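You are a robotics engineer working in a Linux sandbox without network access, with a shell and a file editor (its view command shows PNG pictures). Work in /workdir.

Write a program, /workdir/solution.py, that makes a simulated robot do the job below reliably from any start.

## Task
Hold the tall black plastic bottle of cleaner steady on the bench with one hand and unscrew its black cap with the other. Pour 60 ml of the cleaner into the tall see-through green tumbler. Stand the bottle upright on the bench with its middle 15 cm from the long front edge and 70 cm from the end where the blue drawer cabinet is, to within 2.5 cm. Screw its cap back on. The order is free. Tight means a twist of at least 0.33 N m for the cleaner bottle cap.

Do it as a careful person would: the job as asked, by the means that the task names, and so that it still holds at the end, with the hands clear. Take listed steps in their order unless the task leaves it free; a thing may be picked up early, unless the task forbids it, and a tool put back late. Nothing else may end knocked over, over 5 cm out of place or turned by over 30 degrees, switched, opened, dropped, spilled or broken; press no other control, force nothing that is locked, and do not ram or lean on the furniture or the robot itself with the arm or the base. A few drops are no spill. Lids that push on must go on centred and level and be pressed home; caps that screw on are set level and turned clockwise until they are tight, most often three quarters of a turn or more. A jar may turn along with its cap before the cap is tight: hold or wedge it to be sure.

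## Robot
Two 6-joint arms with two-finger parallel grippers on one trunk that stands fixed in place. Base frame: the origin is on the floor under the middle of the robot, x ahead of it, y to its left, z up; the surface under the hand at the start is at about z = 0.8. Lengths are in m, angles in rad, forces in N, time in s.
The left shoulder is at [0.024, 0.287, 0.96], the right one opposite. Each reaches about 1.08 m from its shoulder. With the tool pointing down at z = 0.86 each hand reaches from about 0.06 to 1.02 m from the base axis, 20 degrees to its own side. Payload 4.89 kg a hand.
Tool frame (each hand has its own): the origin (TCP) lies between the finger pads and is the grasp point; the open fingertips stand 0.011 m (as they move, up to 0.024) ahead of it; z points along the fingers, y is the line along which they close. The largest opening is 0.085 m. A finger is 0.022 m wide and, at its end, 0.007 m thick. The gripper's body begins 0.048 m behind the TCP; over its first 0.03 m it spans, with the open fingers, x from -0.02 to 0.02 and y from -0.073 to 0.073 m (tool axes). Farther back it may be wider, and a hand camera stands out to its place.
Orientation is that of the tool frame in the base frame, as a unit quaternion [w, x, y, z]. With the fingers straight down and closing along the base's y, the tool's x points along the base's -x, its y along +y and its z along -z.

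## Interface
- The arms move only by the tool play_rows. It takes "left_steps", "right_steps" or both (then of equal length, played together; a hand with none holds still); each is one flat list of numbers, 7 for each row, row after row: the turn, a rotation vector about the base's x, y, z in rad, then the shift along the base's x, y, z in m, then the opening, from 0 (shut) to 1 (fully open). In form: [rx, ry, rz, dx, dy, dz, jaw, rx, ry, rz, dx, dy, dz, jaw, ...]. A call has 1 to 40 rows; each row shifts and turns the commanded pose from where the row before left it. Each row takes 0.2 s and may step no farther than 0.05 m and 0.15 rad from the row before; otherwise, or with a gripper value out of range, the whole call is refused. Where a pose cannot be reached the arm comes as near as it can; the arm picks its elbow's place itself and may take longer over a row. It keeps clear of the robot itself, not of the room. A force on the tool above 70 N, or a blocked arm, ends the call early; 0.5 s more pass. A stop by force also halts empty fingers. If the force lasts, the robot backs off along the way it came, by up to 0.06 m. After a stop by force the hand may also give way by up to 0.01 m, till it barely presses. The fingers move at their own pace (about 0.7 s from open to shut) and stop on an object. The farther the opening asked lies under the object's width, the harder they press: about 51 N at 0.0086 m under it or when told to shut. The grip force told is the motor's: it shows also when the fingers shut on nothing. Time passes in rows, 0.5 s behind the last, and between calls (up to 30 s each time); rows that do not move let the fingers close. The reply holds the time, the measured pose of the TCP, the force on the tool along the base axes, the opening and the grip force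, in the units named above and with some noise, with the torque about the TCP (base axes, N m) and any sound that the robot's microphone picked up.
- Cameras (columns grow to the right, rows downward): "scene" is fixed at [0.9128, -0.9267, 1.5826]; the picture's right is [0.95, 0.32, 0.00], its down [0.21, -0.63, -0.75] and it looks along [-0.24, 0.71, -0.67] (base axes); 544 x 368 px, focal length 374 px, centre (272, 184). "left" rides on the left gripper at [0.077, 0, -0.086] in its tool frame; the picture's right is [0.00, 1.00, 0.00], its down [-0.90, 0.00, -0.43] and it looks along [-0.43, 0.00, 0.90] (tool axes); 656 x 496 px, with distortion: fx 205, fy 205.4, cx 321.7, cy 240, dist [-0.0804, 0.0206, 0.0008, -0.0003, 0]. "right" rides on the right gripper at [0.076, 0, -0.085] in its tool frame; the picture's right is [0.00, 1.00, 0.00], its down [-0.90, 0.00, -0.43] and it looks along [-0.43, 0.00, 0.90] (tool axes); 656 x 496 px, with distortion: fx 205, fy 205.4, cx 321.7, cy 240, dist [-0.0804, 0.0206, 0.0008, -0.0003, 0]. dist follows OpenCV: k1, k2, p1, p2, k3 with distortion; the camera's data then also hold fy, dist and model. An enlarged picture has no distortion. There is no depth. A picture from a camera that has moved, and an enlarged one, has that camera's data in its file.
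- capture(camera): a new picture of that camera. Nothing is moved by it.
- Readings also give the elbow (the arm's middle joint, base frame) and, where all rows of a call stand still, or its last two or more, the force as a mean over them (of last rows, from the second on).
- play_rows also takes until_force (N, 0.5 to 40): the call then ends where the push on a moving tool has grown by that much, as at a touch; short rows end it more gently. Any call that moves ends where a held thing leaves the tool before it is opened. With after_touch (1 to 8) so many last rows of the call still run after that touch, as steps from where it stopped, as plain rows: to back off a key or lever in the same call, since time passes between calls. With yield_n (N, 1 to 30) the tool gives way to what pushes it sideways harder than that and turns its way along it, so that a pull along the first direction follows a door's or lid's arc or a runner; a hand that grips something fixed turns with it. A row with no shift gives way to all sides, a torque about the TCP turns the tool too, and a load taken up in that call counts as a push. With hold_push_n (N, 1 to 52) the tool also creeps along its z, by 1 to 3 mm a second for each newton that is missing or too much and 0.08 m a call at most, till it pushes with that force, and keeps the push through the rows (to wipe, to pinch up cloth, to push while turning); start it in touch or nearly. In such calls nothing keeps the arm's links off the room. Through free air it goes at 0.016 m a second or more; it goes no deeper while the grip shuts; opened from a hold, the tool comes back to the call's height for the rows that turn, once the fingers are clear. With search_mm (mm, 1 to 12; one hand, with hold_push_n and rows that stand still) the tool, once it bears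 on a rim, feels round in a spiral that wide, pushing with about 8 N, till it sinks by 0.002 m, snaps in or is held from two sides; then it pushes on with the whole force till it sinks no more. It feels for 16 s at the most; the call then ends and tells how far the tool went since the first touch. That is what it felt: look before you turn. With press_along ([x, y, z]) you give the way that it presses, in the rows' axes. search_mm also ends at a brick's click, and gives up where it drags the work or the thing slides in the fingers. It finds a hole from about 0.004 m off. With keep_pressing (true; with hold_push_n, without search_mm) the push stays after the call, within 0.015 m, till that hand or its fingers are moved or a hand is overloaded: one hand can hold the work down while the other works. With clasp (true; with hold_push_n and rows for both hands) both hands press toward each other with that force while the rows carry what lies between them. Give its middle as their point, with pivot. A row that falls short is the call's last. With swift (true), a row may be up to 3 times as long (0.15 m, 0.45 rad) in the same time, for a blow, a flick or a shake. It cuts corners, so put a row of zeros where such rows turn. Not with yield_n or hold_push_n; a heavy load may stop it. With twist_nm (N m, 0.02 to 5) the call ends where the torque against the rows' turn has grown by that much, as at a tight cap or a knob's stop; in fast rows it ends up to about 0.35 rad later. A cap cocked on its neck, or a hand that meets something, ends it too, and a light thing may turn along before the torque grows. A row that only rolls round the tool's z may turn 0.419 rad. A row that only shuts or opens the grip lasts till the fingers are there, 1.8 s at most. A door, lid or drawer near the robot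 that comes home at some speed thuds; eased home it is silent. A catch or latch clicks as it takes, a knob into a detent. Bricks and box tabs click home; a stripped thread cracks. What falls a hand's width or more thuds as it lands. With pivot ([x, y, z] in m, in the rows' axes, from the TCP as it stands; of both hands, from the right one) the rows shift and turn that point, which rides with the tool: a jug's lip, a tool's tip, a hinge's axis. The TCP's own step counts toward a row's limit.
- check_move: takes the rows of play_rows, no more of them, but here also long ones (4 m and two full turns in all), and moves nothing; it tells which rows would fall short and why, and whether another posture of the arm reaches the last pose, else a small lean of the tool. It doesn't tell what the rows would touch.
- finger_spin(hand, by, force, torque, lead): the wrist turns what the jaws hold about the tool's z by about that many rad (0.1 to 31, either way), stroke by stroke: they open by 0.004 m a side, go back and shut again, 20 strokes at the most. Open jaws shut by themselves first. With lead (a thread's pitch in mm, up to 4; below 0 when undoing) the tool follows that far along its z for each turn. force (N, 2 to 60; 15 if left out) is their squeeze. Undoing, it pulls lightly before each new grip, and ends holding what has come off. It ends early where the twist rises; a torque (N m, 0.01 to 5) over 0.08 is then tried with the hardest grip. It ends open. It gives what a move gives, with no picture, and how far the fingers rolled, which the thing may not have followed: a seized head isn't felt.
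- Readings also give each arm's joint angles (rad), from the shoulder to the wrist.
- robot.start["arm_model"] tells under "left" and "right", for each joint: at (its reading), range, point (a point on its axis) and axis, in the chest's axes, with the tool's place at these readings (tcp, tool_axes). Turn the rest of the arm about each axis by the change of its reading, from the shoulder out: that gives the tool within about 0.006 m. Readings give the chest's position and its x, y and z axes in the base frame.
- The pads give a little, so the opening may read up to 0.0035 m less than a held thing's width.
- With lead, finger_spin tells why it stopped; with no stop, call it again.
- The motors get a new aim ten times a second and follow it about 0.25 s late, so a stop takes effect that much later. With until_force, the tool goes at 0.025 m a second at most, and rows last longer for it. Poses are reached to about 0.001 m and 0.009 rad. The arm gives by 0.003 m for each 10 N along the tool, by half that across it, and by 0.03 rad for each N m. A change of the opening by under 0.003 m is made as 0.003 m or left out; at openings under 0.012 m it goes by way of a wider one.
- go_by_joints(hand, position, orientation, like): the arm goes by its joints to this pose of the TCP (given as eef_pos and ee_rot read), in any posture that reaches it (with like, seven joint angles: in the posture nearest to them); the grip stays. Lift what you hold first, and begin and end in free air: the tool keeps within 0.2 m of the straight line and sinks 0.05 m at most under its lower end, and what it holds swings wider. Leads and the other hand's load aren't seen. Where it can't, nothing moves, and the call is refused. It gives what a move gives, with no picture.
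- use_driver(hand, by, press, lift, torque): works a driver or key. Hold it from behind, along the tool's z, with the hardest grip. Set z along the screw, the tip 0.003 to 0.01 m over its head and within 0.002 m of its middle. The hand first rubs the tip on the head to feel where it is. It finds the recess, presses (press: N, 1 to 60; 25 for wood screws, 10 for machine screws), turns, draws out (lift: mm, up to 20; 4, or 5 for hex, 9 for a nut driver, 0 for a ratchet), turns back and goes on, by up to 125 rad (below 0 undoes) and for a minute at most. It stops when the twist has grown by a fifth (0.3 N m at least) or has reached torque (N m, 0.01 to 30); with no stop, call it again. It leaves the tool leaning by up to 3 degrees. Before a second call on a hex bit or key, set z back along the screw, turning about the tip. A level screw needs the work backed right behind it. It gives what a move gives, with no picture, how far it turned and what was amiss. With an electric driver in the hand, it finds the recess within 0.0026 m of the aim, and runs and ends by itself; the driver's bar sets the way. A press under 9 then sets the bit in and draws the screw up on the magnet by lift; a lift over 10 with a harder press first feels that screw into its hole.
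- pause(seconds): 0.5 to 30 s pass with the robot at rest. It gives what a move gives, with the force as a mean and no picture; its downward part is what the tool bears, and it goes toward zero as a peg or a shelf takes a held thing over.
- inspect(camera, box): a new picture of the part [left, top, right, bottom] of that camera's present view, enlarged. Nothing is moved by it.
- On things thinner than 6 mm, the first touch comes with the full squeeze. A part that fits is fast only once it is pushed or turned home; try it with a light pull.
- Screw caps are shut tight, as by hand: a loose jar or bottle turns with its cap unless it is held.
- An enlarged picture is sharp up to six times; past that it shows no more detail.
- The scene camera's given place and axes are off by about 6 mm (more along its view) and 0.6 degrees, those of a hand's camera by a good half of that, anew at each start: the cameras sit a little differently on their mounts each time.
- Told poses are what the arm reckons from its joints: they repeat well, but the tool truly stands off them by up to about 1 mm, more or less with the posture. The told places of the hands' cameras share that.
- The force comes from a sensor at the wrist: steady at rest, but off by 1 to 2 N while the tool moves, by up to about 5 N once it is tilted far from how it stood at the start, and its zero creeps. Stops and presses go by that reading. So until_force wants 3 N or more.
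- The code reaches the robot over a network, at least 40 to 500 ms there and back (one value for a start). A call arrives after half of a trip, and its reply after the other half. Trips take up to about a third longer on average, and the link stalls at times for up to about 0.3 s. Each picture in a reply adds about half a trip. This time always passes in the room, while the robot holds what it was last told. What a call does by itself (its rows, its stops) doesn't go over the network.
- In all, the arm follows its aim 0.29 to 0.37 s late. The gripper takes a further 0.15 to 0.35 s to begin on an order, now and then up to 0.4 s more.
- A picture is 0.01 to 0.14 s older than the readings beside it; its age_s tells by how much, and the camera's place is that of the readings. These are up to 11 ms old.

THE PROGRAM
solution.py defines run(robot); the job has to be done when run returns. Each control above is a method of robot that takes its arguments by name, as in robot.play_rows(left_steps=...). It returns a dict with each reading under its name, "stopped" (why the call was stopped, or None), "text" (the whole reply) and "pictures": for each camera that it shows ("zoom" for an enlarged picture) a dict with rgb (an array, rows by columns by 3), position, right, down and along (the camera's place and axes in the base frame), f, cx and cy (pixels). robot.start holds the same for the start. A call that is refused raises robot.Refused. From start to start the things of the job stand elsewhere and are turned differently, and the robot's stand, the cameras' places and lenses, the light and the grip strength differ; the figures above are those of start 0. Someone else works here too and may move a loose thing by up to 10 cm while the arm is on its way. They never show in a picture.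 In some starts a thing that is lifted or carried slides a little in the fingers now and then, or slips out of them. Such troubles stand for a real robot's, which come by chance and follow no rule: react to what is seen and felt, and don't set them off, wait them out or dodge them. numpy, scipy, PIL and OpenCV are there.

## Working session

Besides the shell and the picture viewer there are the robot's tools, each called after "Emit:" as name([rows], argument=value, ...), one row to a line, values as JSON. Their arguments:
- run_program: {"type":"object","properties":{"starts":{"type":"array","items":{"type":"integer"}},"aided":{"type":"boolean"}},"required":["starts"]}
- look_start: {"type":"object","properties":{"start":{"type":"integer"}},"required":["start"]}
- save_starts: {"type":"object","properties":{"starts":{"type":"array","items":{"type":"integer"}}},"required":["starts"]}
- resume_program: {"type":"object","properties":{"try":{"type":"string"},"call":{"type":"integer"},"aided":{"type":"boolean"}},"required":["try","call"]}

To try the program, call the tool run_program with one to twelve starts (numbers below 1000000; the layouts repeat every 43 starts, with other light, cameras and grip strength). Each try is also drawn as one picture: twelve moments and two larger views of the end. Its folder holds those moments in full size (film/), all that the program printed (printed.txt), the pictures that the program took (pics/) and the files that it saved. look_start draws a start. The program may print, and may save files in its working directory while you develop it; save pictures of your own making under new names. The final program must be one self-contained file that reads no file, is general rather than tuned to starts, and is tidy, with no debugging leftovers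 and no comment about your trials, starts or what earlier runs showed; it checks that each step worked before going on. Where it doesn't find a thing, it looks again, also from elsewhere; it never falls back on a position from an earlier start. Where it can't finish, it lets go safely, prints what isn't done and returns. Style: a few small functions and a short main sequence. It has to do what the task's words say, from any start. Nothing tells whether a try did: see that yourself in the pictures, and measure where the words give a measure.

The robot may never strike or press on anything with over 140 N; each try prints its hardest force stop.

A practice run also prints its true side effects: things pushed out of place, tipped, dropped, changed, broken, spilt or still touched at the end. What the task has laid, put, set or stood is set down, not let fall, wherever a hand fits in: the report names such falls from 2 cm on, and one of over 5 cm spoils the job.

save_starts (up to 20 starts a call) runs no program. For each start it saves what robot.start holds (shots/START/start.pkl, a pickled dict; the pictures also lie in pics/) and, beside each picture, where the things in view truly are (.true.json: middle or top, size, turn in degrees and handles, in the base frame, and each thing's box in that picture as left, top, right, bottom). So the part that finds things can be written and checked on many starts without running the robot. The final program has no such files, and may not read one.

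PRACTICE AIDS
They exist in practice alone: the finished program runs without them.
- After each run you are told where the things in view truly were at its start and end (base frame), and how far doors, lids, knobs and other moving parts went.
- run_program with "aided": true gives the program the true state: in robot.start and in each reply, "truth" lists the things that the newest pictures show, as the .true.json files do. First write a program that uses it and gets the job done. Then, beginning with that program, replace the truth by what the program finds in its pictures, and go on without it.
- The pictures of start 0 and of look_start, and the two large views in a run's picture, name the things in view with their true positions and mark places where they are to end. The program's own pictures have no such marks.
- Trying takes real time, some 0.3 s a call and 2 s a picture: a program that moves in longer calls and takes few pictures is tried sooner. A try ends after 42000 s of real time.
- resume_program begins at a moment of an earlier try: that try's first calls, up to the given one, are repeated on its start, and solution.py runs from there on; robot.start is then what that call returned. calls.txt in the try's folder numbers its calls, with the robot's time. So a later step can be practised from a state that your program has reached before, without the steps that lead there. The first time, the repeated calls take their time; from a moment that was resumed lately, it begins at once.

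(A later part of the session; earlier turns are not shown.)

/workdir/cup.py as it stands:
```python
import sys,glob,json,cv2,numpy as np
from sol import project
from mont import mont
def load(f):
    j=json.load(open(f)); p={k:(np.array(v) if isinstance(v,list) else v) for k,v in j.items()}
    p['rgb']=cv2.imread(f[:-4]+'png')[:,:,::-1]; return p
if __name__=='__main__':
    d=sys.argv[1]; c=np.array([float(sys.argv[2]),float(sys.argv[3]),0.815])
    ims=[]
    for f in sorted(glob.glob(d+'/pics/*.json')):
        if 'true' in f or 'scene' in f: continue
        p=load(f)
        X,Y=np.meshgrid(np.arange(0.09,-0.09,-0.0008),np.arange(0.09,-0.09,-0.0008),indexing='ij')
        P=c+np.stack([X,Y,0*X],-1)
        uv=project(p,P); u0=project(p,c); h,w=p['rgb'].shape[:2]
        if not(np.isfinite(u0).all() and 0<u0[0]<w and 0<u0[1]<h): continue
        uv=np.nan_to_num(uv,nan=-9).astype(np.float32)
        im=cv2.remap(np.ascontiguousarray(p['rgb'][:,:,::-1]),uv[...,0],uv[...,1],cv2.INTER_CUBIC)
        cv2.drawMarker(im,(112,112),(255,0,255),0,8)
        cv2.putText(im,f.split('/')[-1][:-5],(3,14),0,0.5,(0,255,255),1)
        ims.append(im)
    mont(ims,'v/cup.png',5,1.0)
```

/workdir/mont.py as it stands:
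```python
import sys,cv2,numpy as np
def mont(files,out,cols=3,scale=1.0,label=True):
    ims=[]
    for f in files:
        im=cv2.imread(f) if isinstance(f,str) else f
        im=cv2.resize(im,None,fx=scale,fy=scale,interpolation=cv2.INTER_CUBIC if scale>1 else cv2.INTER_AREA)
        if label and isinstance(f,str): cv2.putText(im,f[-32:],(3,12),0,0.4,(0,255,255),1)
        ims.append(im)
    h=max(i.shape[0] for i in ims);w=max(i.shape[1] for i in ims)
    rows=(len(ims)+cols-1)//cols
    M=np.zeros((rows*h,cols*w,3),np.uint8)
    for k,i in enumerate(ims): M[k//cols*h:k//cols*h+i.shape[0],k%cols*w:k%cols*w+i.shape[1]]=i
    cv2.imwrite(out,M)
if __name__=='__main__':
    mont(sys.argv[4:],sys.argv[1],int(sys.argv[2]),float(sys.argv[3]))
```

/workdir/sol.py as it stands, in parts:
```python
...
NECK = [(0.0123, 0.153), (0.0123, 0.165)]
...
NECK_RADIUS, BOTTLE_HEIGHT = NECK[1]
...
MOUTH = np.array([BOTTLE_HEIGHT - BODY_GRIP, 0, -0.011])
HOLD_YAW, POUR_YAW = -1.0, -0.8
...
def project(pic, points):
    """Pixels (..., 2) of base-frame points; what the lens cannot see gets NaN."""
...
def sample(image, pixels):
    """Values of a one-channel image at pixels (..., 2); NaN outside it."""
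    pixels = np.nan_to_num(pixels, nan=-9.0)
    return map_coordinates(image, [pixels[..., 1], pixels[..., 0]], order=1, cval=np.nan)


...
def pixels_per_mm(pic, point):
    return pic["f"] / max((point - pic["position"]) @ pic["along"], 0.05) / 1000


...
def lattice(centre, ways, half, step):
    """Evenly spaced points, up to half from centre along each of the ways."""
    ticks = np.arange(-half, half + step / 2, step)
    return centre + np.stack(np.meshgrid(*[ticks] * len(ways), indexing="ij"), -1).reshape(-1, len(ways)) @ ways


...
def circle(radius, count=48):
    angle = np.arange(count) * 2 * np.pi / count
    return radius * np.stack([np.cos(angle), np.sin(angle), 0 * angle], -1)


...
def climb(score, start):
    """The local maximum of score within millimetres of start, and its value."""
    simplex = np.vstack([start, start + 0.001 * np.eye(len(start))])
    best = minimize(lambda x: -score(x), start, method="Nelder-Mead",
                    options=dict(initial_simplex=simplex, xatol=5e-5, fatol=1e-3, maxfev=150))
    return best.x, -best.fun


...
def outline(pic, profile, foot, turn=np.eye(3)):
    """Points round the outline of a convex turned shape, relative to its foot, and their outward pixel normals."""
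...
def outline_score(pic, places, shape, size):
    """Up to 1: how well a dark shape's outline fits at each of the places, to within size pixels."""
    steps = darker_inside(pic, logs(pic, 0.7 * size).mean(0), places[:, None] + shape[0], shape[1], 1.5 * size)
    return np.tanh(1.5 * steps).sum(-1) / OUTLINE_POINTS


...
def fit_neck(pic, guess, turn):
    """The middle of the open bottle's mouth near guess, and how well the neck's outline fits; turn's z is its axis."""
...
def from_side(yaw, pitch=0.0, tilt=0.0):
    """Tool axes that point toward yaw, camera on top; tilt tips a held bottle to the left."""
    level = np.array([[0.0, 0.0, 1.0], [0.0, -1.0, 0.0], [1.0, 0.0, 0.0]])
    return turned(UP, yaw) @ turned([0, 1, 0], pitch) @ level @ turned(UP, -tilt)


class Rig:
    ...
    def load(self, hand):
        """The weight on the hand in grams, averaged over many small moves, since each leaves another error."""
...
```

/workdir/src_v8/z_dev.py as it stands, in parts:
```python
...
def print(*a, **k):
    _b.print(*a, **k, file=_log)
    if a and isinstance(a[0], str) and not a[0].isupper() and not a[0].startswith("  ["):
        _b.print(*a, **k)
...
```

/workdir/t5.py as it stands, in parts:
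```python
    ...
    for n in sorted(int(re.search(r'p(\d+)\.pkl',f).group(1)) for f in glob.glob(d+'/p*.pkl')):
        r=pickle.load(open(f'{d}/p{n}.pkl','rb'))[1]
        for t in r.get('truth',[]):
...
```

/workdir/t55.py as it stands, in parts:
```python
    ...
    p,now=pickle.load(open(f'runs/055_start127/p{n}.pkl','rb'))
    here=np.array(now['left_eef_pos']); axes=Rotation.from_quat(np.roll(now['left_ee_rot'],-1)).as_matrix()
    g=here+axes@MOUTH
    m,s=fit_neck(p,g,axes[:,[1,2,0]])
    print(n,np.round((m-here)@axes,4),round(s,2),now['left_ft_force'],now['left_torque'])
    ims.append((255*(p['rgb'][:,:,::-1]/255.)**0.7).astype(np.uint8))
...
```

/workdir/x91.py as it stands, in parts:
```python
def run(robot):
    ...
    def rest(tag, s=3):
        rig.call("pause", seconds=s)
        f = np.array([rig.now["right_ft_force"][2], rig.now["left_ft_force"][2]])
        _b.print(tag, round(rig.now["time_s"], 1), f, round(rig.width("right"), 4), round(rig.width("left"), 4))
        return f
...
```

```bash
cd /workdir; cmp solution.py final_v8.py && echo v8; grep -vE '^\s+\[p' runs/065_start282/log.txt | cut -c1-260; ls runs/065_start282/pics | grep png | tr '\n' ' '; ls runs/065_start282/film; sed -n '108,165p' runs/065_start282/calls.txt | tr '\n' ';'
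```

```text
v8
EDGES (array([0.9999, 0.0115]), np.float64(0.38304071834425274)) (array([-0.0115,  0.9999]), np.float64(-0.8532880050387212))
EDGES (array([0.9998, 0.0199]), np.float64(0.3761336803533403)) (array([-0.0199,  0.9998]), np.float64(-0.8590628915864812))
MIDDLE (array([0.9999, 0.0105]), np.float64(0.3856643475129182))
GOAL [ 0.5373 -0.1484  0.8   ]
RIM [0.9453 0.1156 0.8915] [0.9439 0.1163 0.8929] 0.9860725402832031 0.04905922
FOUND [0.564  0.0075 0.8   ] 0.7735188 [0.564 0.006 0.8  ] 0.69902855
BOTTLE [0.563  0.0055 0.8   ] 0.5022011
BOTTLE [0.563 0.006 0.8  ] 0.6039093
ERROR [-0.0002  0.0002  0.    ]
LOAD right -0.19583333333333333 0.3713479575217232
BOTTLE [0.5634 0.0053 0.8   ] 0.5966777
BOTTLE [0.5634 0.0053 0.8   ] 0.5910712
LOAD right 2.8249999999999997 0.45207853300062817
  [77 t=125.2 play_rows stopped: stopped in row 8 (right hand): the force on the tool changed by as much as was asked; the commanded pose now lies on the row's line, as far along as the tool got]
SET [ 0.5375 -0.1473  0.9768] 255.93408086986065
BOTTLE [ 0.5388 -0.1484  0.8   ] 0.5220267
LOAD right -0.07083333333333335 0.4928481566928658
  [111 t=217.6 finger_spin stopped: it has come off its thread and is still held]
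SPIN it has come off its thread and is still held -8.552 [ 0.5373 -0.1474  0.987 ] 0.032 0.0629
MOUTH [ 0.088   0.004  -0.0118] 0.7950648
RIM [0.9459 0.1163 0.8915] [0.94   0.117  0.8942] 0.88117915391922 0.17249855
MOUTH [ 0.0798 -0.0003 -0.0003] 0.72591937
NEAR [0.9434 0.1171 0.896 ] 0.6531764268875122
MOUTH [ 0.0795  0.0005 -0.0005] 0.7313112
NEAR [0.9434 0.1168 0.8963] 0.9417791962623596
LEVEL 71.11857414645596 0.08798309 [0.9434 0.1168 0.8963] [0.     0.     0.0002]
LEVEL 43.95476777826753 0.17075154 [0.9434 0.1168 0.8963] [0.     0.     0.0005]
LEVEL 45.45791319991907 0.09640016 [0.9434 0.1168 0.8963] [0.0001 0.0002 0.0002]
DIP [np.float64(249.6), [1.3176, 1.3176, 1.3815, 1.4454, 1.5094, 1.5125, 1.5157, 1.5189, 1.522, 1.5252, 1.5284, 1.5315, 1.5347, 1.5379, 1.5411, 1.5442, 1.5474, 1.4708, 1.3942, 1.3176], np.float64(33.0), None]
dip: volume 250 expected 33.0 level None
MOUTH [ 0.0769  0.0032 -0.0176] 0.72770476
NEAR [0.9435 0.1164 0.8961] 0.6326191425323486
MOUTH [ 0.0768  0.0037 -0.0198] 0.7338544
NEAR [0.9435 0.1166 0.896 ] 0.9003352522850037
LEVEL 28.30394769132495 0.45345744 [0.9435 0.1166 0.896 ] [0.     0.     0.0008]
DIP [np.float64(249.6), [1.3176, 1.3176, 1.3815, 1.4454, 1.5094, 1.5125, 1.5157, 1.5189, 1.522, 1.5252, 1.5284, 1.5315, 1.5347, 1.5379, 1.5411, 1.5442, 1.5474, 1.4708, 1.3942, 1.3176, 1.3176, 1.3931, 1.4686, 1.5441, 1.5471, 1.5501, 1.5531, 1.5561, 1.5591, 1.56
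dip: volume 250 expected 51.0 level 28.30394769132495
MOUTH [ 0.0742  0.0035 -0.0162] 0.74296165
NEAR [0.9436 0.1166 0.8958] 0.6525174975395203
MOUTH [ 0.0745  0.0038 -0.013 ] 0.7434514
NEAR [0.9434 0.117  0.8965] 0.9009523987770081
LEVEL 64.85858964250103 0.58546424 [0.9434 0.117  0.8965] [0.     0.     0.0005]
DIP [np.float64(191.8), [1.3176, 1.3176, 1.4038, 1.49, 1.5762, 1.5794, 1.5826, 1.5859, 1.5891, 1.5924, 1.5956, 1.5988, 1.6021, 1.6053, 1.6085, 1.6118, 1.615, 1.5159, 1.4167, 1.3176], np.float64(32.7), np.float64(64.85858964250103)]
dip: volume 192 expected 32.7 level 64.85858964250103
Poured 65 ml.
STAND [0.1471 0.248  0.0996]
  [167 t=370.0 play_rows stopped: stopped in row 40 (left hand): the force on the tool changed by as much as was asked; the commanded pose now lies on the row's line, as far along as the tool got]
BOTTLE [ 0.5321 -0.1432  0.8   ] 0.6536466
BOTTLE [ 0.5321 -0.1432  0.8   ] 0.61856717
STAND [-0.0052  0.0051  0.    ]
  [178 t=398.9 play_rows stopped: stopped in row 12 (right hand): it sank and bears again, or is held from two sides; the commanded pose is now the measured one]
SEATED [ 0.     -0.0009  0.0012] [0. 0. 0.]
SIDEWAYS [ 0.  -4.2  5.1]
  [185 t=450.2 finger_spin stopped: the twist at the wrist rose to the torque asked for]
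SPIN the twist at the wrist rose to the torque asked for 6.458 [ 0.5321 -0.1441  0.9779] 0.0479 0.0626
BOTTLE [ 0.5323 -0.1444  0.8   ] 0.6514431
Done.
000_left.png 000_right.png 000_scene.png 002_right.png 005_right.png 007_right.png 012_zoom.png 013_zoom.png 019_right.png 022_right.png 024_right.png 028_right.png 060_right.png 063_right.png 103_right.png 146_zoom.png 149_zoom.png 150_zoom.png 153_zoom.png 154_zoom.png 156_zoom.png 157_zoom.png 164_zoom.png 168_zoom.png 171_zoom.png 174_zoom.png 175_zoom.png 177_zoom.png 178_zoom.png 185_zoom.png 187_zoom.png 188_zoom.png 191_zoom.png 192_zoom.png 199_zoom.png 208_right.png 211_right.png 231_right.png 00_0s.png
01_23s.png
02_39s.png
03_62s.png
04_87s.png
05_104s.png
06_133s.png
07_157s.png
08_234s.png
09_295s.png
10_349s.png
11_467s.png
108 175.1 s play_rows;109 176.4 s play_rows;110 178.2 s play_rows;111 217.6 s finger_spin;112 219.3 s play_rows;113 223.7 s play_rows;114 226.8 s play_rows;115 228.6 s play_rows;116 233.5 s play_rows;117 234.0 s inspect;118 238.9 s play_rows;119 240.8 s play_rows;120 241.4 s inspect;121 242.4 s inspect;122 250.4 s play_rows;123 250.9 s inspect;124 252.1 s inspect;125 254.4 s play_rows;126 254.9 s inspect;127 256.1 s inspect;128 258.3 s play_rows;129 263.9 s play_rows;130 267.9 s pause;131 271.6 s play_rows;132 275.8 s pause;133 276.2 s inspect;134 278.4 s play_rows;135 282.4 s pause;136 282.9 s inspect;137 284.9 s play_rows;138 288.9 s pause;139 289.4 s inspect;140 294.7 s play_rows;141 295.2 s inspect;142 296.2 s inspect;143 298.4 s play_rows;144 298.9 s inspect;145 300.1 s inspect;146 302.3 s play_rows;147 306.9 s play_rows;148 311.0 s pause;149 314.5 s play_rows;150 318.6 s pause;151 319.1 s inspect;152 323.7 s play_rows;153 324.1 s inspect;154 325.3 s inspect;155 327.6 s play_rows;156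 328.1 s inspect;157 329.2 s inspect;158 331.5 s play_rows;159 337.1 s play_rows;160 341.1 s pause;161 344.7 s play_rows;162 348.7 s pause;163 349.2 s inspect;164 350.9 s play_rows;165 354.4 s play_rows;
```

View /workdir/runs/065_start282/film.png

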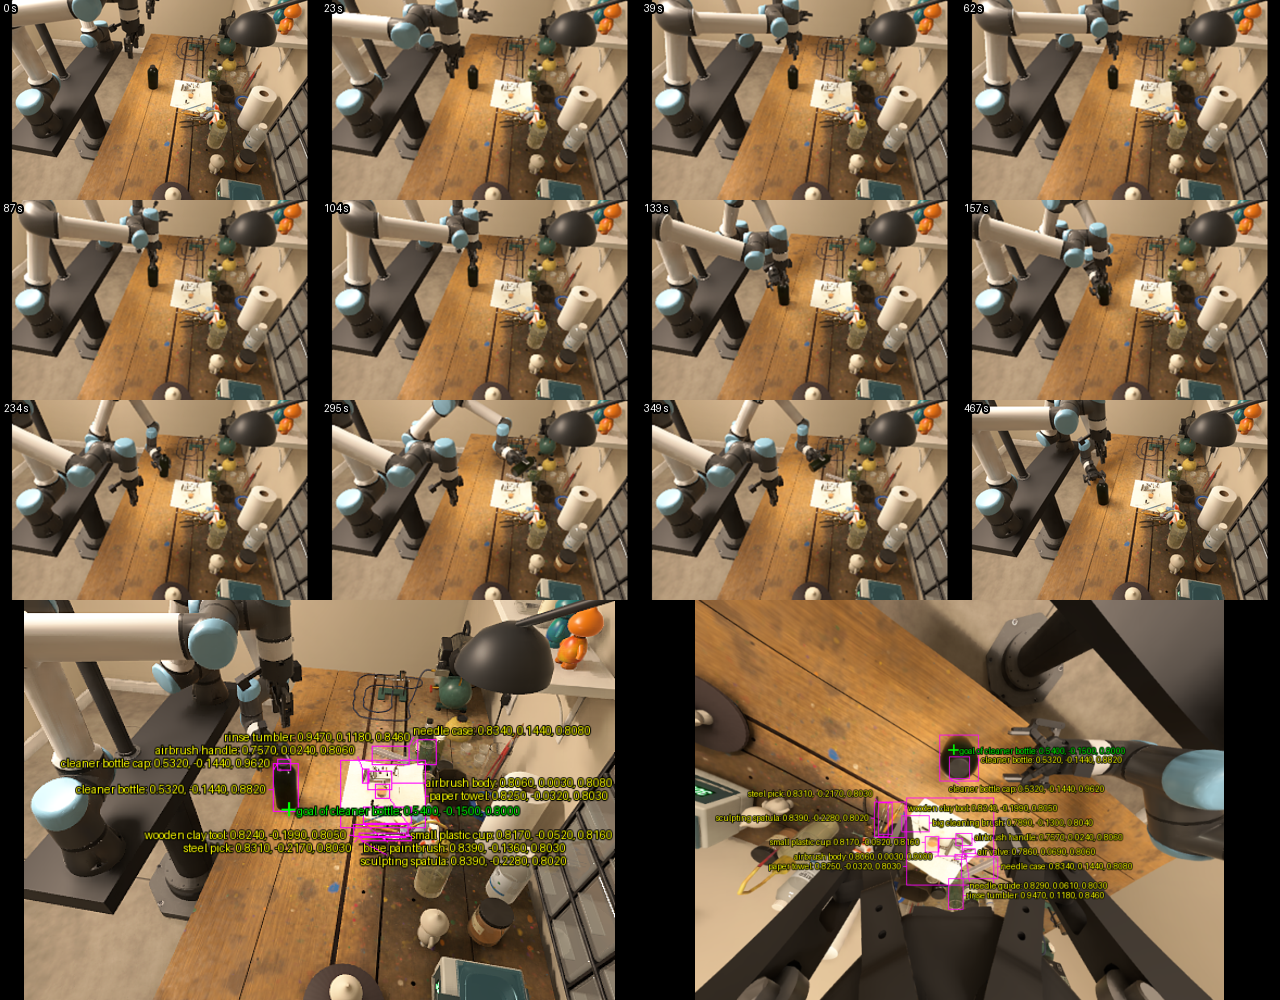

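```bash
cd /workdir; grep -E '^\s+\[p' runs/065_start282/log.txt | tr '\n' ' ' | cut -c1-900; echo; cat > mo.py <<'E'
"""mo.py run n1 n2 ... : mouth fits drawn"""
import sys,pickle,io,contextlib
from sol import *
from mont import mont
def pose(now):
    return np.array(now['left_eef_pos']),Rotation.from_quat(np.roll(now['left_ee_rot'],-1)).as_matrix()
def getp(d,n):
    return pickle.load(open(f'{d}/p{n}.pkl','rb'))
def drawfit(p,mouth,axes,label):
    im=np.ascontiguousarray((255*(p['rgb'][:,:,::-1]/255.)**0.6).astype(np.uint8))
    pts,_=outline(p,[(r,h-BOTTLE_HEIGHT) for r,h in NECK],mouth,axes[:,[1,2,0]])
    for u in project(p,mouth+pts): cv2.circle(im,(int(round(u[0])),int(round(u[1]))),1,(0,255,0),-1)
    cv2.putText(im,label,(5,20),0,0.6,(0,255,255),2)
    return im
if __name__=='__main__':
    d=sys.argv[1]; ims=[]
    for n in sys.argv[2:]:
        p,now=getp(d,n); here,axes=pose(now)
        m,s=fit_neck(p,here+axes@MOUTH,axes[:,[1,2,0]])
        lab=f"{n} {np.round((m-here)@axes*1000,1)} {s:.2f} w{now['left_width']}"
        print(lab,now['left_ft_force'],now['left_torque'])
        ims.append(drawfit(p,m,axes,lab))
    mont(ims,'v/a.png',3,0.95)
E
python3 mo.py runs/065_start282 117 123 126 141 144 153 156
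```

```text
  [p2 t=3.2 right ]   [p4 t=5.9 right ]   [p6 t=10.5 right ]   [p9 t=16.8 left ]   [p10 t=16.8 left ]   [p15 t=25.6 right ]   [p17 t=28.8 right ]   [p19 t=33.6 right ]   [p21 t=39.1 right ]   [p47 t=77.6 right ]   [p49 t=81.5 right ]   [p81 t=132.7 right ]   [p117 t=233.5 left ]   [p120 t=240.8 left ]   [p121 t=240.8 left ]   [p123 t=250.4 left ]   [p124 t=250.4 left ]   [p126 t=254.4 left ]   [p127 t=254.4 left ]   [p133 t=275.8 left ]   [p136 t=282.4 left ]   [p139 t=288.9 left ]   [p141 t=294.7 left ]   [p142 t=294.7 left ]   [p144 t=298.4 left ]   [p145 t=298.4 left ]   [p151 t=318.6 left ]   [p153 t=323.7 left ]   [p154 t=323.7 left ]   [p156 t=327.6 left ]   [p157 t=327.6 left ]   [p163 t=348.7 left ]   [p171 t=377.9 right ]   [p174 t=381.9 right ]   [p192 t=463.2 right ] 

117 [ 88.    4.  -11.8] 0.80 w0.0629 [2.4, 3.1, -0.9] [0.27, 0.16, -0.54]
123 [79.8 -0.3 -0.3] 0.73 w0.0626 [1.8, 3.0, -0.4] [0.31, 0.22, -0.47]
126 [79.5  0.5 -0.5] 0.73 w0.0626 [2.2, 2.5, -0.6] [0.3, 0.21, -0.49]
141 [ 76.9   3.2 -17.6] 0.73 w0.0626 [2.1, 2.7, 0.1] [0.34, 0.23, -0.5]
144 [ 76.8   3.7 -19.8] 0.73 w0.0626 [2.1, 2.9, 0.1] [0.33, 0.23, -0.51]
153 [ 74.2   3.5 -16.2] 0.74 w0.0626 [1.7, 2.6, 0.0] [0.31, 0.21, -0.43]
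156 [ 74.5   3.8 -13. ] 0.74 w0.0626 [1.6, 2.4, 0.7] [0.38, 0.3, -0.41]
```

View /workdir/v/a.png

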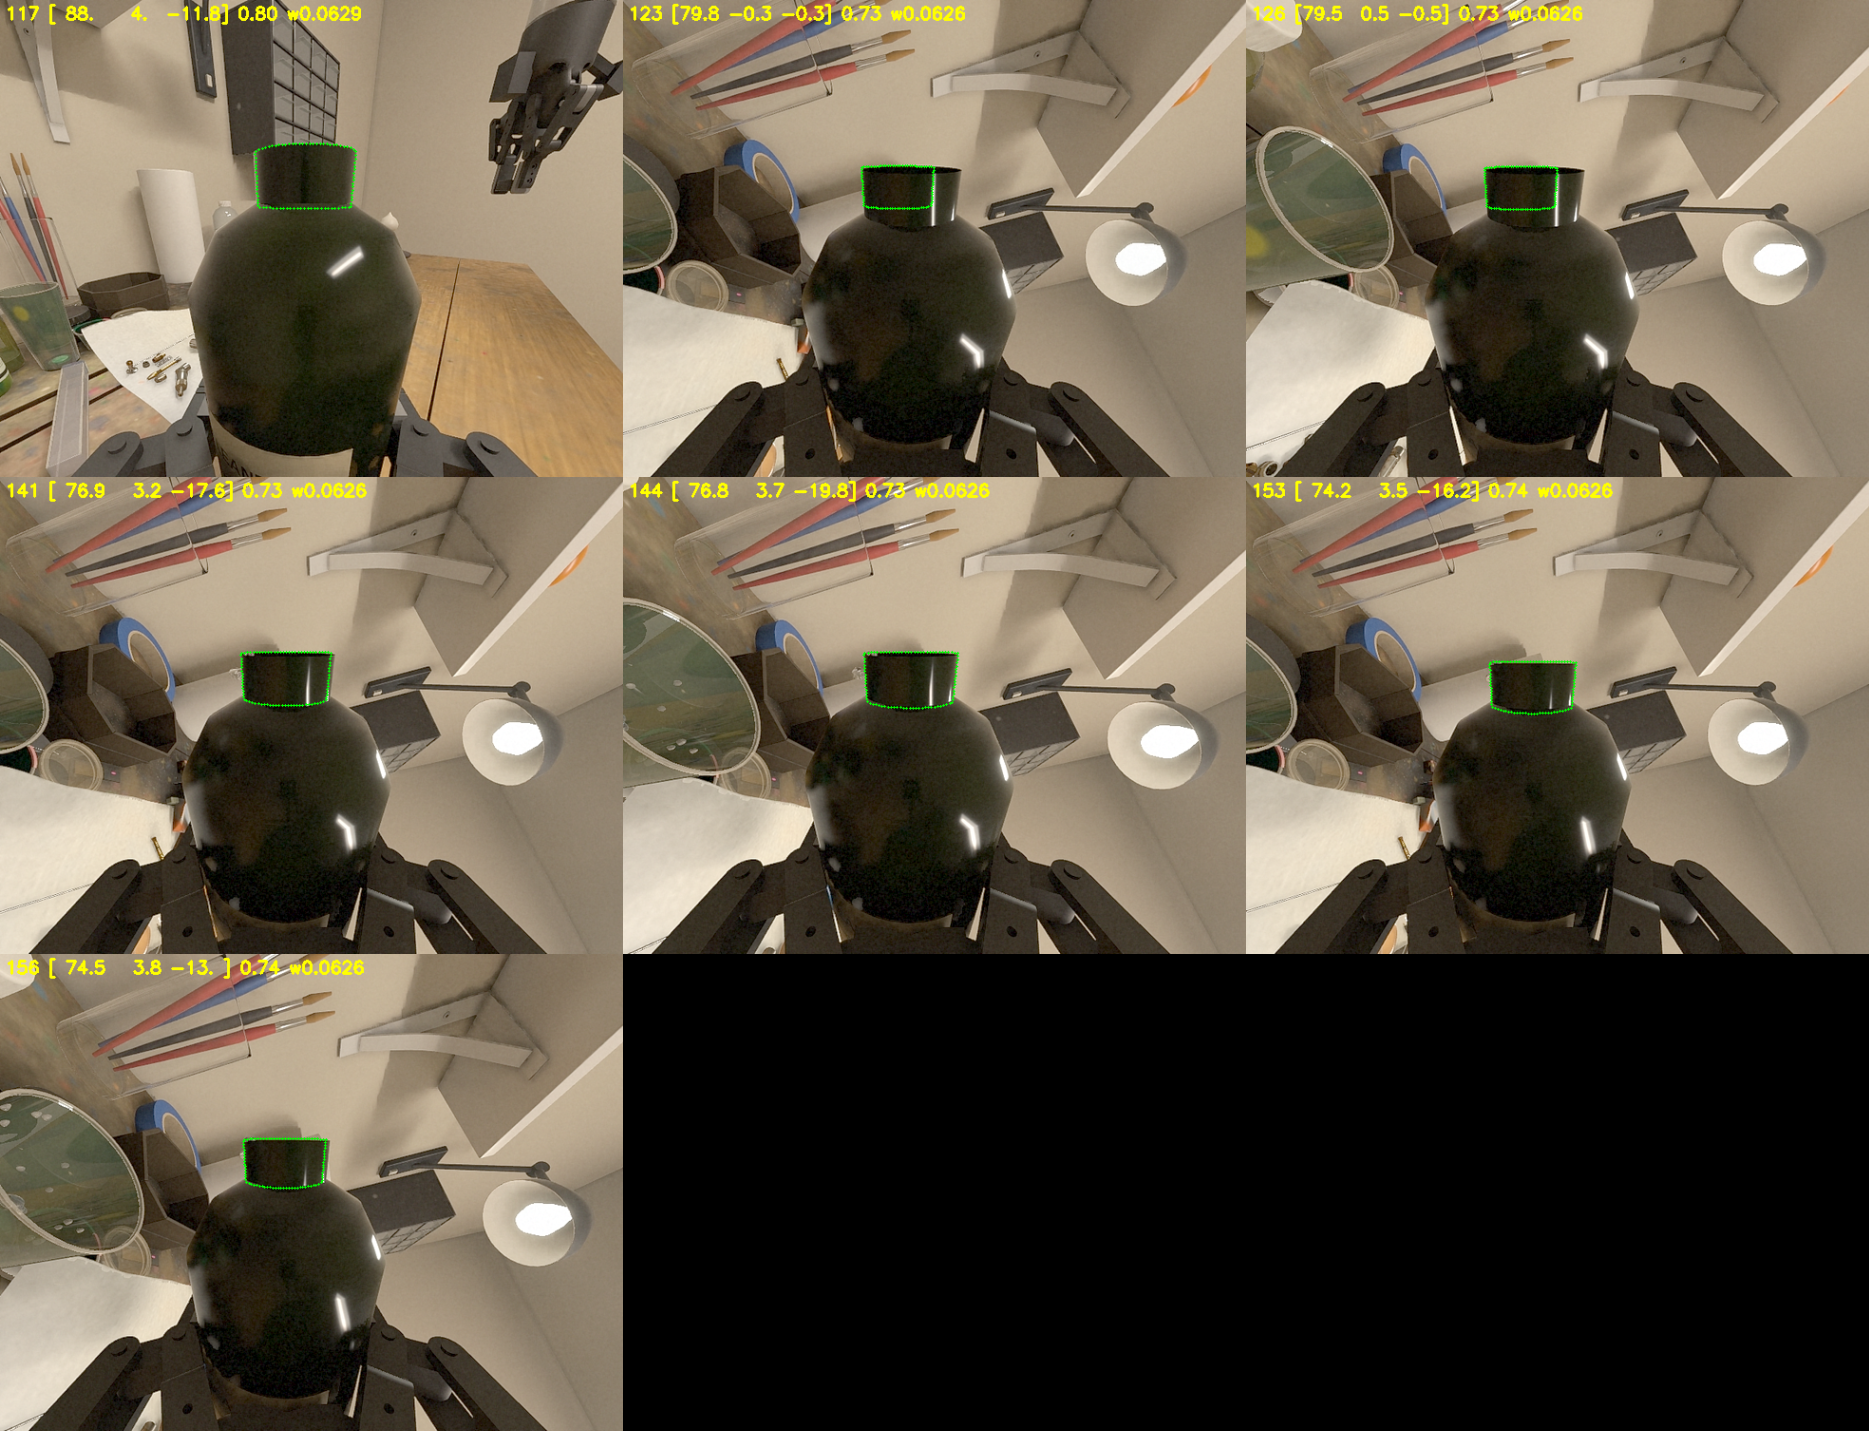

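```bash
cd /workdir; cat > necks.py <<'E'
import glob,re,pickle,sys,numpy as np,cv2
from multiprocessing import Pool
from mo import *
def items():
    out=[]
    for f in sorted(glob.glob('runs/*/log.txt')):
        d=f[:-8]
        if int(d[5:8])<25: continue
        last=None
        for l in open(f):
            m=re.match(r'\s+\[p(\d+) ',l)
            if m: last=m.group(1)
            elif l.startswith('MOUTH') and last: out.append((d,last))
    return out
def dull(p,point,mm):
    k=int(mm*pixels_per_mm(p,point))|1
    return {**p,'rgb':cv2.morphologyEx(np.ascontiguousarray(p['rgb']),cv2.MORPH_OPEN,np.ones((k,k),np.uint8))}
def one(a):
    try: p,now=getp(*a)
    except Exception as e: return None
    here,axes=pose(now); g=here+axes@MOUTH; r=[]
    for q in (p,dull(p,g,3.0)):
        m,s=fit_neck(q,g,axes[:,[1,2,0]]); r.append([*((m-here)@axes*1000),s])
    return a,np.array(r),axes[2,0]
if __name__=='__main__':
    I=items(); print(len(I),flush=True)
    with Pool(4) as P: R=[r for r in P.map(one,I,4) if r]
    pickle.dump(R,open('necks.pkl','wb')); print(len(R))
E
nproc; time OMP_NUM_THREADS=1 timeout 570 python3 necks.py
```

```text
2
285
285
real	1m30.192s
user	2m41.946s
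sys	0m14.232s
```

```bash
cd /workdir; cat > necks2.py <<'E'
import pickle,numpy as np,collections
np.set_printoptions(precision=2,suppress=True,linewidth=170)
R=pickle.load(open('necks.pkl','rb'))
D=np.array([r[1][1]-r[1][0] for r in R])
print('new-old median',np.median(D,0),'mad',np.median(abs(D-np.median(D,0)),0))
print('min score old/new',min(r[1][0][3] for r in R),min(r[1][1][3] for r in R))
for (a,r,up),d in zip(R,D):
    if np.linalg.norm(d[:3])>2: print(a[0][5:],a[1],r[0],r[1],round(up,2))
pairs=[(R[k],R[k+1]) for k in range(len(R)-1) if R[k][0][0]==R[k+1][0][0] and int(R[k+1][0][1])-int(R[k][0][1])==3]
for j,n in enumerate(('old','new')):
    e=np.array([np.linalg.norm(a[1][j][:3]-b[1][j][:3]) for a,b in pairs])
    print(n,len(e),'pair diff pct50/90/99/max',np.percentile(e,[50,90,99,100]))
for a,b in pairs:
    if np.linalg.norm(a[1][1][:3]-b[1][1][:3])>2: print('pair',a[0],a[1][1],b[1][1])
E
python3 necks2.py
```

```text
new-old median [-0.   -0.    0.02  0.01] mad [0.01 0.01 0.04 0.01]
min score old/new 0.2187952846288681 0.2199292927980423
036_start39 202 [ 82.88 -15.6   16.37   0.22] [79.12 -8.8   9.46  0.22] 0.23
036_start39 223 [ 67.6   -0.1  -10.85   0.68] [ 68.21   0.51 -14.68   0.63] 0.24
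036_start39 239 [ 67.3   -0.2  -10.86   0.66] [66.98 -0.57 -8.48  0.62] 0.23
036_start39 251 [ 67.61   0.11 -10.53   0.66] [67.3  -0.28 -8.29  0.64] 0.24
036_start41 97 [80.88 -6.11  7.65  0.22] [81.02 -6.3  11.26  0.22] 0.23
055_start127 9 [ 78.37 -11.15  11.36   0.25] [56.19 -3.31 -0.83  0.26] 0.36
055_start127 11 [ 76.4  -14.95   8.84   0.24] [56.06 -3.06 -0.43  0.25] 0.36
056_start127 4 [71.19 -3.86 -7.75  0.51] [70.89 -2.32 -4.69  0.54] 1.0
057_start136 3 [ 92.6    5.02 -16.91   0.72] [ 93.62   5.94 -13.16   0.66] 1.0
058_start138 3 [ 89.2    1.15 -10.79   0.8 ] [89.82  1.58 -7.51  0.69] 1.0
058_start138 21 [ 89.2    1.43 -11.19   0.8 ] [90.2   2.29 -5.79  0.7 ] 1.0
059_start136 3 [ 92.83   5.7  -17.31   0.71] [ 92.08   5.01 -20.1    0.65] 1.0
059_start136 21 [ 93.35   5.82 -13.97   0.73] [94.52  6.88 -9.52  0.67] 1.0
059_start136 39 [ 92.99   5.72 -14.64   0.73] [ 94.21   6.79 -10.09   0.67] 1.0
059_start136 57 [ 92.77   5.89 -13.48   0.72] [94.09  7.06 -8.27  0.63] 1.0
059_start136 75 [ 92.9    5.89 -13.69   0.71] [94.27  7.14 -8.24  0.61] 1.0
065_start281 124 [70.42 -1.74 -4.98  0.7 ] [ 71.01  -0.83 -10.2    0.69] 0.23
065_start281 136 [70.35 -1.76 -5.04  0.69] [ 70.88  -0.87 -10.05   0.7 ] 0.22
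065_start282 117 [ 88.05   3.96 -11.8    0.8 ] [88.69  4.53 -8.32  0.7 ] 1.0
065_start282 123 [79.79 -0.28 -0.31  0.73] [ 78.61   3.   -23.46   0.71] 0.26
065_start282 126 [79.46  0.54 -0.53  0.73] [ 78.32   3.78 -23.33   0.71] 0.26
065_start282 141 [ 76.93   3.17 -17.61   0.73] [ 76.88   3.55 -20.12   0.73] 0.25
065_start282 156 [ 74.47   3.81 -13.01   0.74] [ 74.59   4.28 -16.3    0.72] 0.25
065_start283 117 [92.48 -0.22 -8.37  0.77] [93.54  0.46 -3.85  0.7 ] 1.0
065_start284 117 [ 89.98  -0.95 -14.76   0.75] [ 89.27  -1.49 -18.24   0.66] 1.0
065_start289 121 [92.28  2.95 -2.19  0.77] [93.37  3.82  2.83  0.68] 1.0
065_start290 157 [71.54 -2.86  2.31  0.63] [ 72.76   0.27 -16.27   0.65] 1.0
065_start290 174 [91.57 -3.25 -5.63  0.73] [ 95.01  -3.36 -13.24   0.64] 1.0
065_start291 117 [ 95.08  -3.06 -19.08   0.66] [ 96.66  -2.52 -21.41   0.61] 1.0
old 128 pair diff pct50/90/99/max [0.44 0.75 1.97 3.21]
new 128 pair diff pct50/90/99/max [0.44 0.79 5.05 5.69]
pair ('runs/036_start39', '223') [ 68.21   0.51 -14.68   0.63] [67.2  -0.19 -9.77  0.66]
pair ('runs/065_start281', '121') [70.35 -1.47 -4.59  0.7 ] [ 71.01  -0.83 -10.2    0.69]
pair ('runs/065_start281', '133') [70.53 -1.59 -5.1   0.7 ] [ 70.88  -0.87 -10.05   0.7 ]
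```

```bash
cd /workdir; cat > nv.py <<'E'
import sys,pickle
from mo import *
def crop(p,fits,axes,label,g):
    c=project(p,g); sc=pixels_per_mm(p,g); h=30*sc; z=420/(2*h)
    M=np.array([[z,0,210-z*c[0]],[0,z,170-z*c[1]]])
    im=cv2.warpAffine(np.ascontiguousarray((255*(p['rgb'][:,:,::-1]/255.)**0.55).astype(np.uint8)),M,(420,380),flags=cv2.INTER_CUBIC)
    for m,col in zip(fits,((0,0,255),(0,255,0),(255,128,0))):
        pts,_=outline(p,[(r,h-BOTTLE_HEIGHT) for r,h in NECK],m,axes[:,[1,2,0]])
        for u in project(p,m+pts)[::2]@M[:,:2].T+M[:,2]: cv2.circle(im,(int(round(u[0])),int(round(u[1]))),1,col,-1)
    cv2.putText(im,label,(5,20),0,0.55,(0,255,255),2)
    return im
if __name__=='__main__':
    R={(a[0][5:],a[1]):r for a,r,_ in pickle.load(open('necks.pkl','rb'))}
    ims=[]
    for s in sys.argv[1:]:
        d,n=s.split(':'); p,now=getp('runs/'+d,n); here,axes=pose(now); r=R[d,n]
        ims.append(crop(p,[here+axes@x[:3]/1000 for x in r],axes,f"{s} "+" ".join(f"{x[2]:.1f}" for x in r),here+axes@r[-1][:3]/1000))
    mont(ims,'v/a.png',4,1.0)
E
python3 nv.py 036_start39:223 036_start39:239 065_start281:121 065_start281:124 058_start138:21 065_start290:157 065_start283:117 065_start289:121 065_start290:174 065_start282:156 065_start282:126 059_start136:39
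```

```text
(no output)
```

View /workdir/v/a.png

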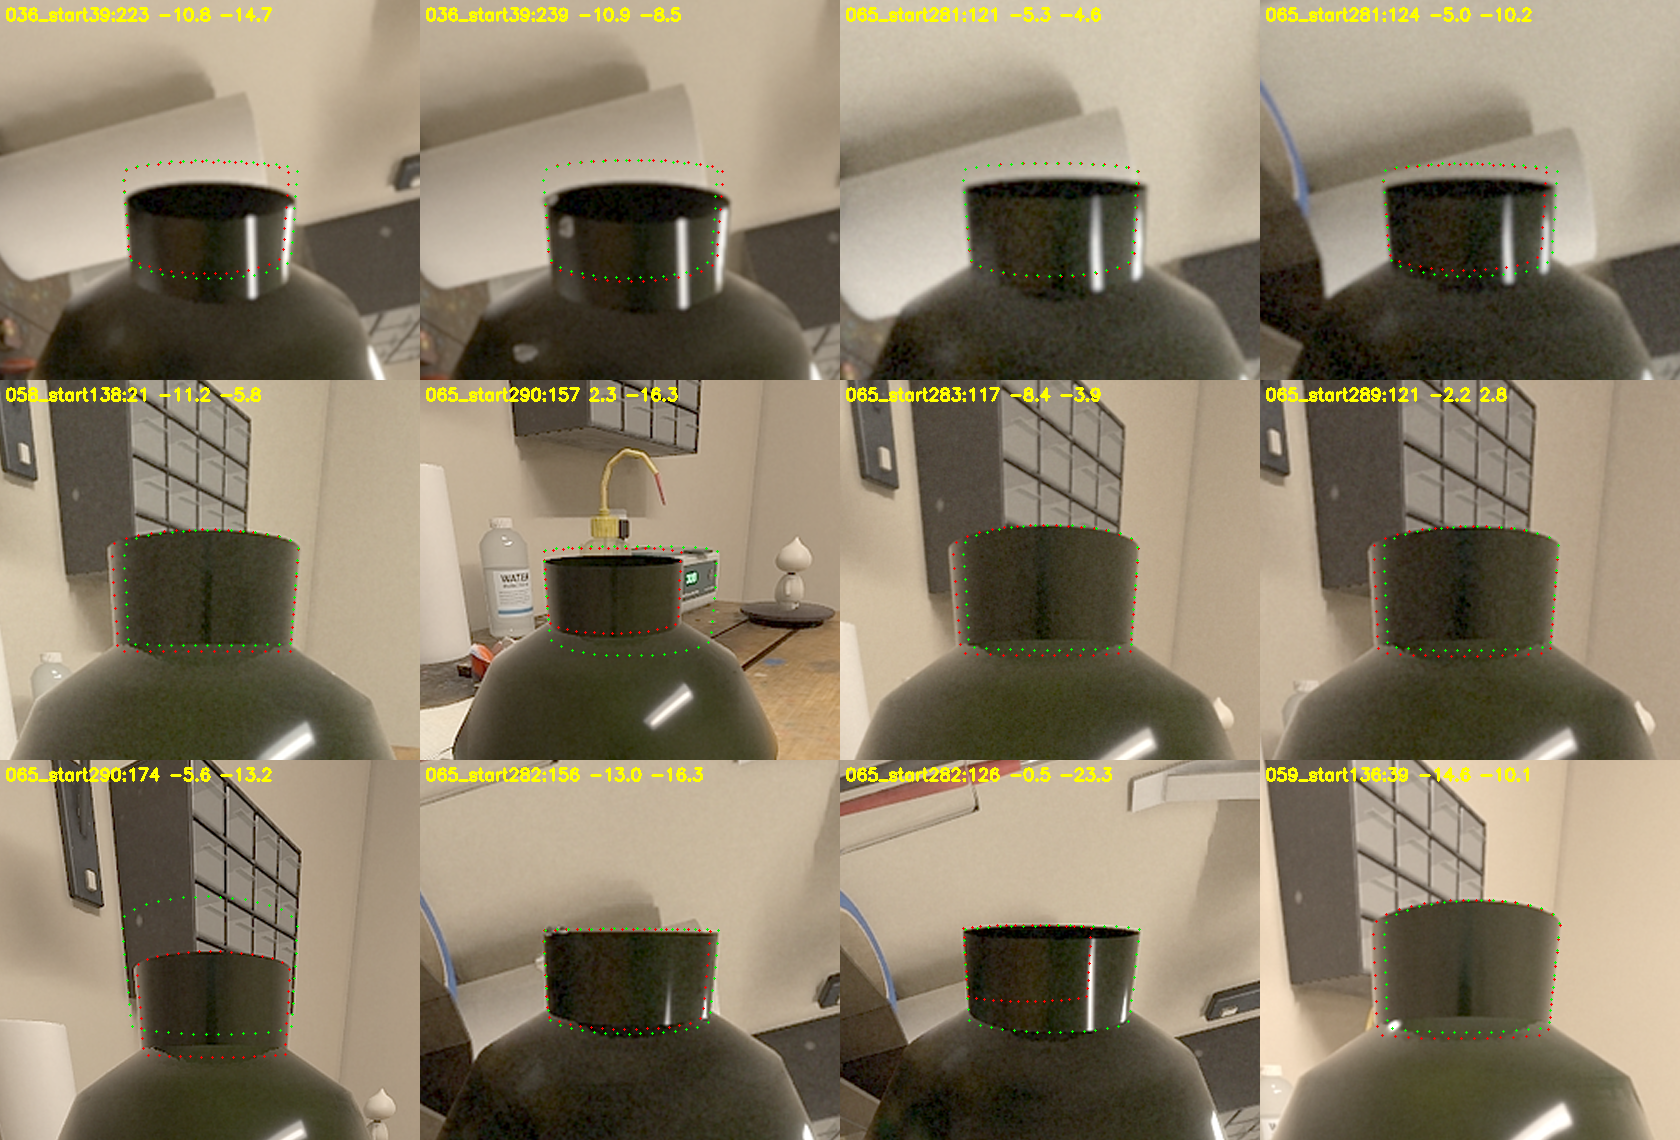

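```bash
cd /workdir; cat > nset.py <<'E'
"""all neck pictures of runs >= 25, with the tool pose taken from the camera's data"""
import glob,json,pickle,re,numpy as np
from sol import *
out=[]
for d in sorted(glob.glob('runs/0*')):
    if int(d[5:8])<25: continue
    for f in sorted(glob.glob(d+'/pics/*zoom.json')):
        j=json.load(open(f)); r,a=np.array(j['right']),np.array(j['along'])
        for yaw in (POUR_YAW,HOLD_YAW):
            z=from_side(yaw)[:,2]
            if abs(r@z)<0.09 and a@z>0.95 and j['f']<520:
                y=r-(r@z)*z; y/=np.linalg.norm(y); axes=np.stack([np.cross(y,z),y,z],1)
                out.append((f,np.array(j['position'])-axes@[0.077,0,-0.086],axes,j['f'],a@axes)); break
print(len(out)); F=np.array([o[3] for o in out]); A=np.array([o[4] for o in out])
print(np.histogram(F,12)); print(np.percentile(A,[0,2,10,50,90,98,100],axis=0).round(3))
pickle.dump(out,open('nset.pkl','wb'))
E
python3 nset.py; python3 - <<'E'
import pickle,numpy as np,sys
sys.path.insert(0,'/workdir')
from mo import *
for n in (117,120,121,123,124,126,127,133):
    p,now=getp('runs/065_start282',n); here,axes=pose(now); print(n,round(p['f']),(p['along']@axes).round(3),(p['right']@axes).round(3),p['rgb'].shape)
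E
```

```text
778
(array([165, 210,  18,  89, 152, 101,   7,   6,   0,   0,   0,  30]), array([207.5  , 229.075, 250.65 , 272.225, 293.8  , 315.375, 336.95 ,
       358.525, 380.1  , 401.675, 423.25 , 444.825, 466.4  ]))
[[-0.261 -0.072  0.964]
 [-0.26  -0.057  0.965]
 [-0.255 -0.051  0.966]
 [-0.248 -0.044  0.968]
 [-0.244 -0.039  0.969]
 [-0.241 -0.     0.97 ]
 [-0.24   0.004  0.971]]
117 264 [-0.43  -0.001  0.903] [-0.     1.     0.001] (502, 656, 3)
120 650 [-0.428  0.001  0.904] [-0.     1.    -0.001] (502, 656, 3)
121 1127 [-0.428  0.001  0.904] [-0.     1.    -0.002] (502, 656, 3)
123 234 [-0.431 -0.     0.902] [-0.  1.  0.] (502, 656, 3)
124 280 [-0.431 -0.001  0.902] [-0.     1.     0.001] (502, 656, 3)
126 234 [-0.43  -0.001  0.903] [-0.001  1.     0.   ] (502, 656, 3)
127 320 [-0.43  -0.001  0.903] [-0.001  1.     0.   ] (502, 656, 3)
133 967 [-0.429  0.     0.903] [-0.001  1.    -0.   ] (502, 656, 3)
```

```bash
cd /workdir; cat > nset.py <<'E'
"""all neck pictures of runs >= 25, with the tool pose taken from the camera's data"""
import glob,json,pickle,re,numpy as np
from sol import *
out=[]
for d in sorted(glob.glob('runs/0*')):
    if int(d[5:8])<25: continue
    for f in sorted(glob.glob(d+'/pics/*zoom.json')):
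        j={k:np.array(v) for k,v in json.load(open(f)).items()}; r,a,dn=j['right'],j['along'],j['down']
        axes=np.stack([-0.903*dn-0.43*a,r,-0.43*dn+0.903*a],1); axes=Rotation.from_matrix(axes).as_matrix()
        here=j['position']-axes@[0.077,0,-0.086]; uv=project(j,here+axes@MOUTH)
        if 215<j['f']<300 and abs(uv[0]-328)<14 and abs(axes[2,2])<0.05: out.append((f,here,axes,float(j['f']),uv))
print(len(out)); F=np.array([o[3] for o in out]); A=np.array([o[4] for o in out])
print(np.histogram(F,12)); print(np.percentile(A,[0,2,10,50,90,98,100],axis=0).round(1))
pickle.dump(out,open('nset.pkl','wb'))
E
python3 nset.py
cat > necks3.py <<'E'
import pickle,sys,numpy as np
from multiprocessing import Pool
from sol import *
from cup import load
def fit_neck2(pic, guess, turn):
    def sharpness(mouth):
        pixels, outward = project(pic, mouth + shape[0]), scale * shape[1]
        beyond = np.min([sample(gray, pixels + mm * outward) for mm in (0.25, 1.5, 2.75)], 0)
        return np.sum(np.maximum(np.nan_to_num(beyond - sample(gray, pixels - 0.25 * outward)), 0) ** 0.7)

    neck = [(radius, height - BOTTLE_HEIGHT) for radius, height in NECK]
    shape, scale = outline(pic, neck, guess, turn), pixels_per_mm(pic, guess)
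    mouths = lattice(guess, np.eye(3), 0.018, 0.0015)
    scores = outline_score(pic, mouths, shape, 0.8 * scale)
    gray = gaussian_filter(pic["rgb"].mean(-1), 0.15 * scale)
    best, sight = mouths[np.argsort(-scores)[:4]], guess - pic["position"]
    starts = [*best, *(best[0] + part * sight for part in (-0.15, -0.1, -0.05, 0.05))]
    mouth = max((climb(sharpness, start) for start in starts), key=lambda fit: fit[1])[0]
    shape = outline(pic, neck, mouth, turn)
    return max((climb(sharpness, mouth - drop * turn[:, 2]) for drop in (0, 0.0015, 0.003)), key=lambda fit: fit[1])[0], scores.max()
def one(a):
    f,here,axes=a[:3]; p=load(f); g=here+axes@MOUTH; r=[]
    for fn in (fit_neck,fit_neck2):
        m,s=fn(p,g,axes[:,[1,2,0]]); r.append([*((m-here)@axes*1000),s])
    return f,here,axes,np.array(r)
if __name__=='__main__':
    with Pool(2) as P: R=P.map(one,pickle.load(open('nset.pkl','rb')),4)
    pickle.dump(R,open('necks3.pkl','wb')); print(len(R))
E
time OMP_NUM_THREADS=1 timeout 570 python3 necks3.py
```

```text
23
(array([3, 4, 4, 4, 2, 1, 0, 0, 0, 1, 0, 4]), array([260.6       , 262.05833333, 263.51666667, 264.975     ,
       266.43333333, 267.89166667, 269.35      , 270.80833333,
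       272.26666667, 273.725     , 275.18333333, 276.64166667,
       278.1       ]))
[[314.1 149.9]
 [314.4 149.9]
 [315.1 150.4]
 [319.9 152.1]
 [330.8 158.5]
 [332.4 158.6]
 [332.4 158.7]]
23
real	0m8.775s
user	0m15.042s
sys	0m1.213s
```

```bash
cd /workdir; python3 - <<'E'
import pickle,numpy as np
from mo import *
np.set_printoptions(precision=3,suppress=True)
R=pickle.load(open('necks.pkl','rb')); seen=set(); T=[]
for a,r,up in R:
    p,now=getp(*a); here,axes=pose(now)
    T.append([*((p['position']-here)@axes),*(p['along']@axes),p['f'],*project(p,here+axes@MOUTH)])
print(np.percentile(T,[0,5,25,50,75,95,100],axis=0))
E
```

```text
[[  0.076  -0.001  -0.087  -0.433  -0.004   0.901 217.8   272.24  122.232]
 [  0.076  -0.     -0.087  -0.432  -0.002   0.902 222.06  282.909 126.157]
 [  0.076  -0.     -0.087  -0.431  -0.001   0.902 228.2   287.574 129.548]
 [  0.077   0.     -0.086  -0.43   -0.      0.903 233.1   293.678 131.56 ]
 [  0.077   0.     -0.086  -0.43    0.001   0.903 235.6   301.913 135.549]
 [  0.078   0.001  -0.085  -0.429   0.002   0.903 265.1   320.389 151.463]
 [  0.078   0.001  -0.085  -0.427   0.003   0.904 330.8   408.344 186.574]]
```

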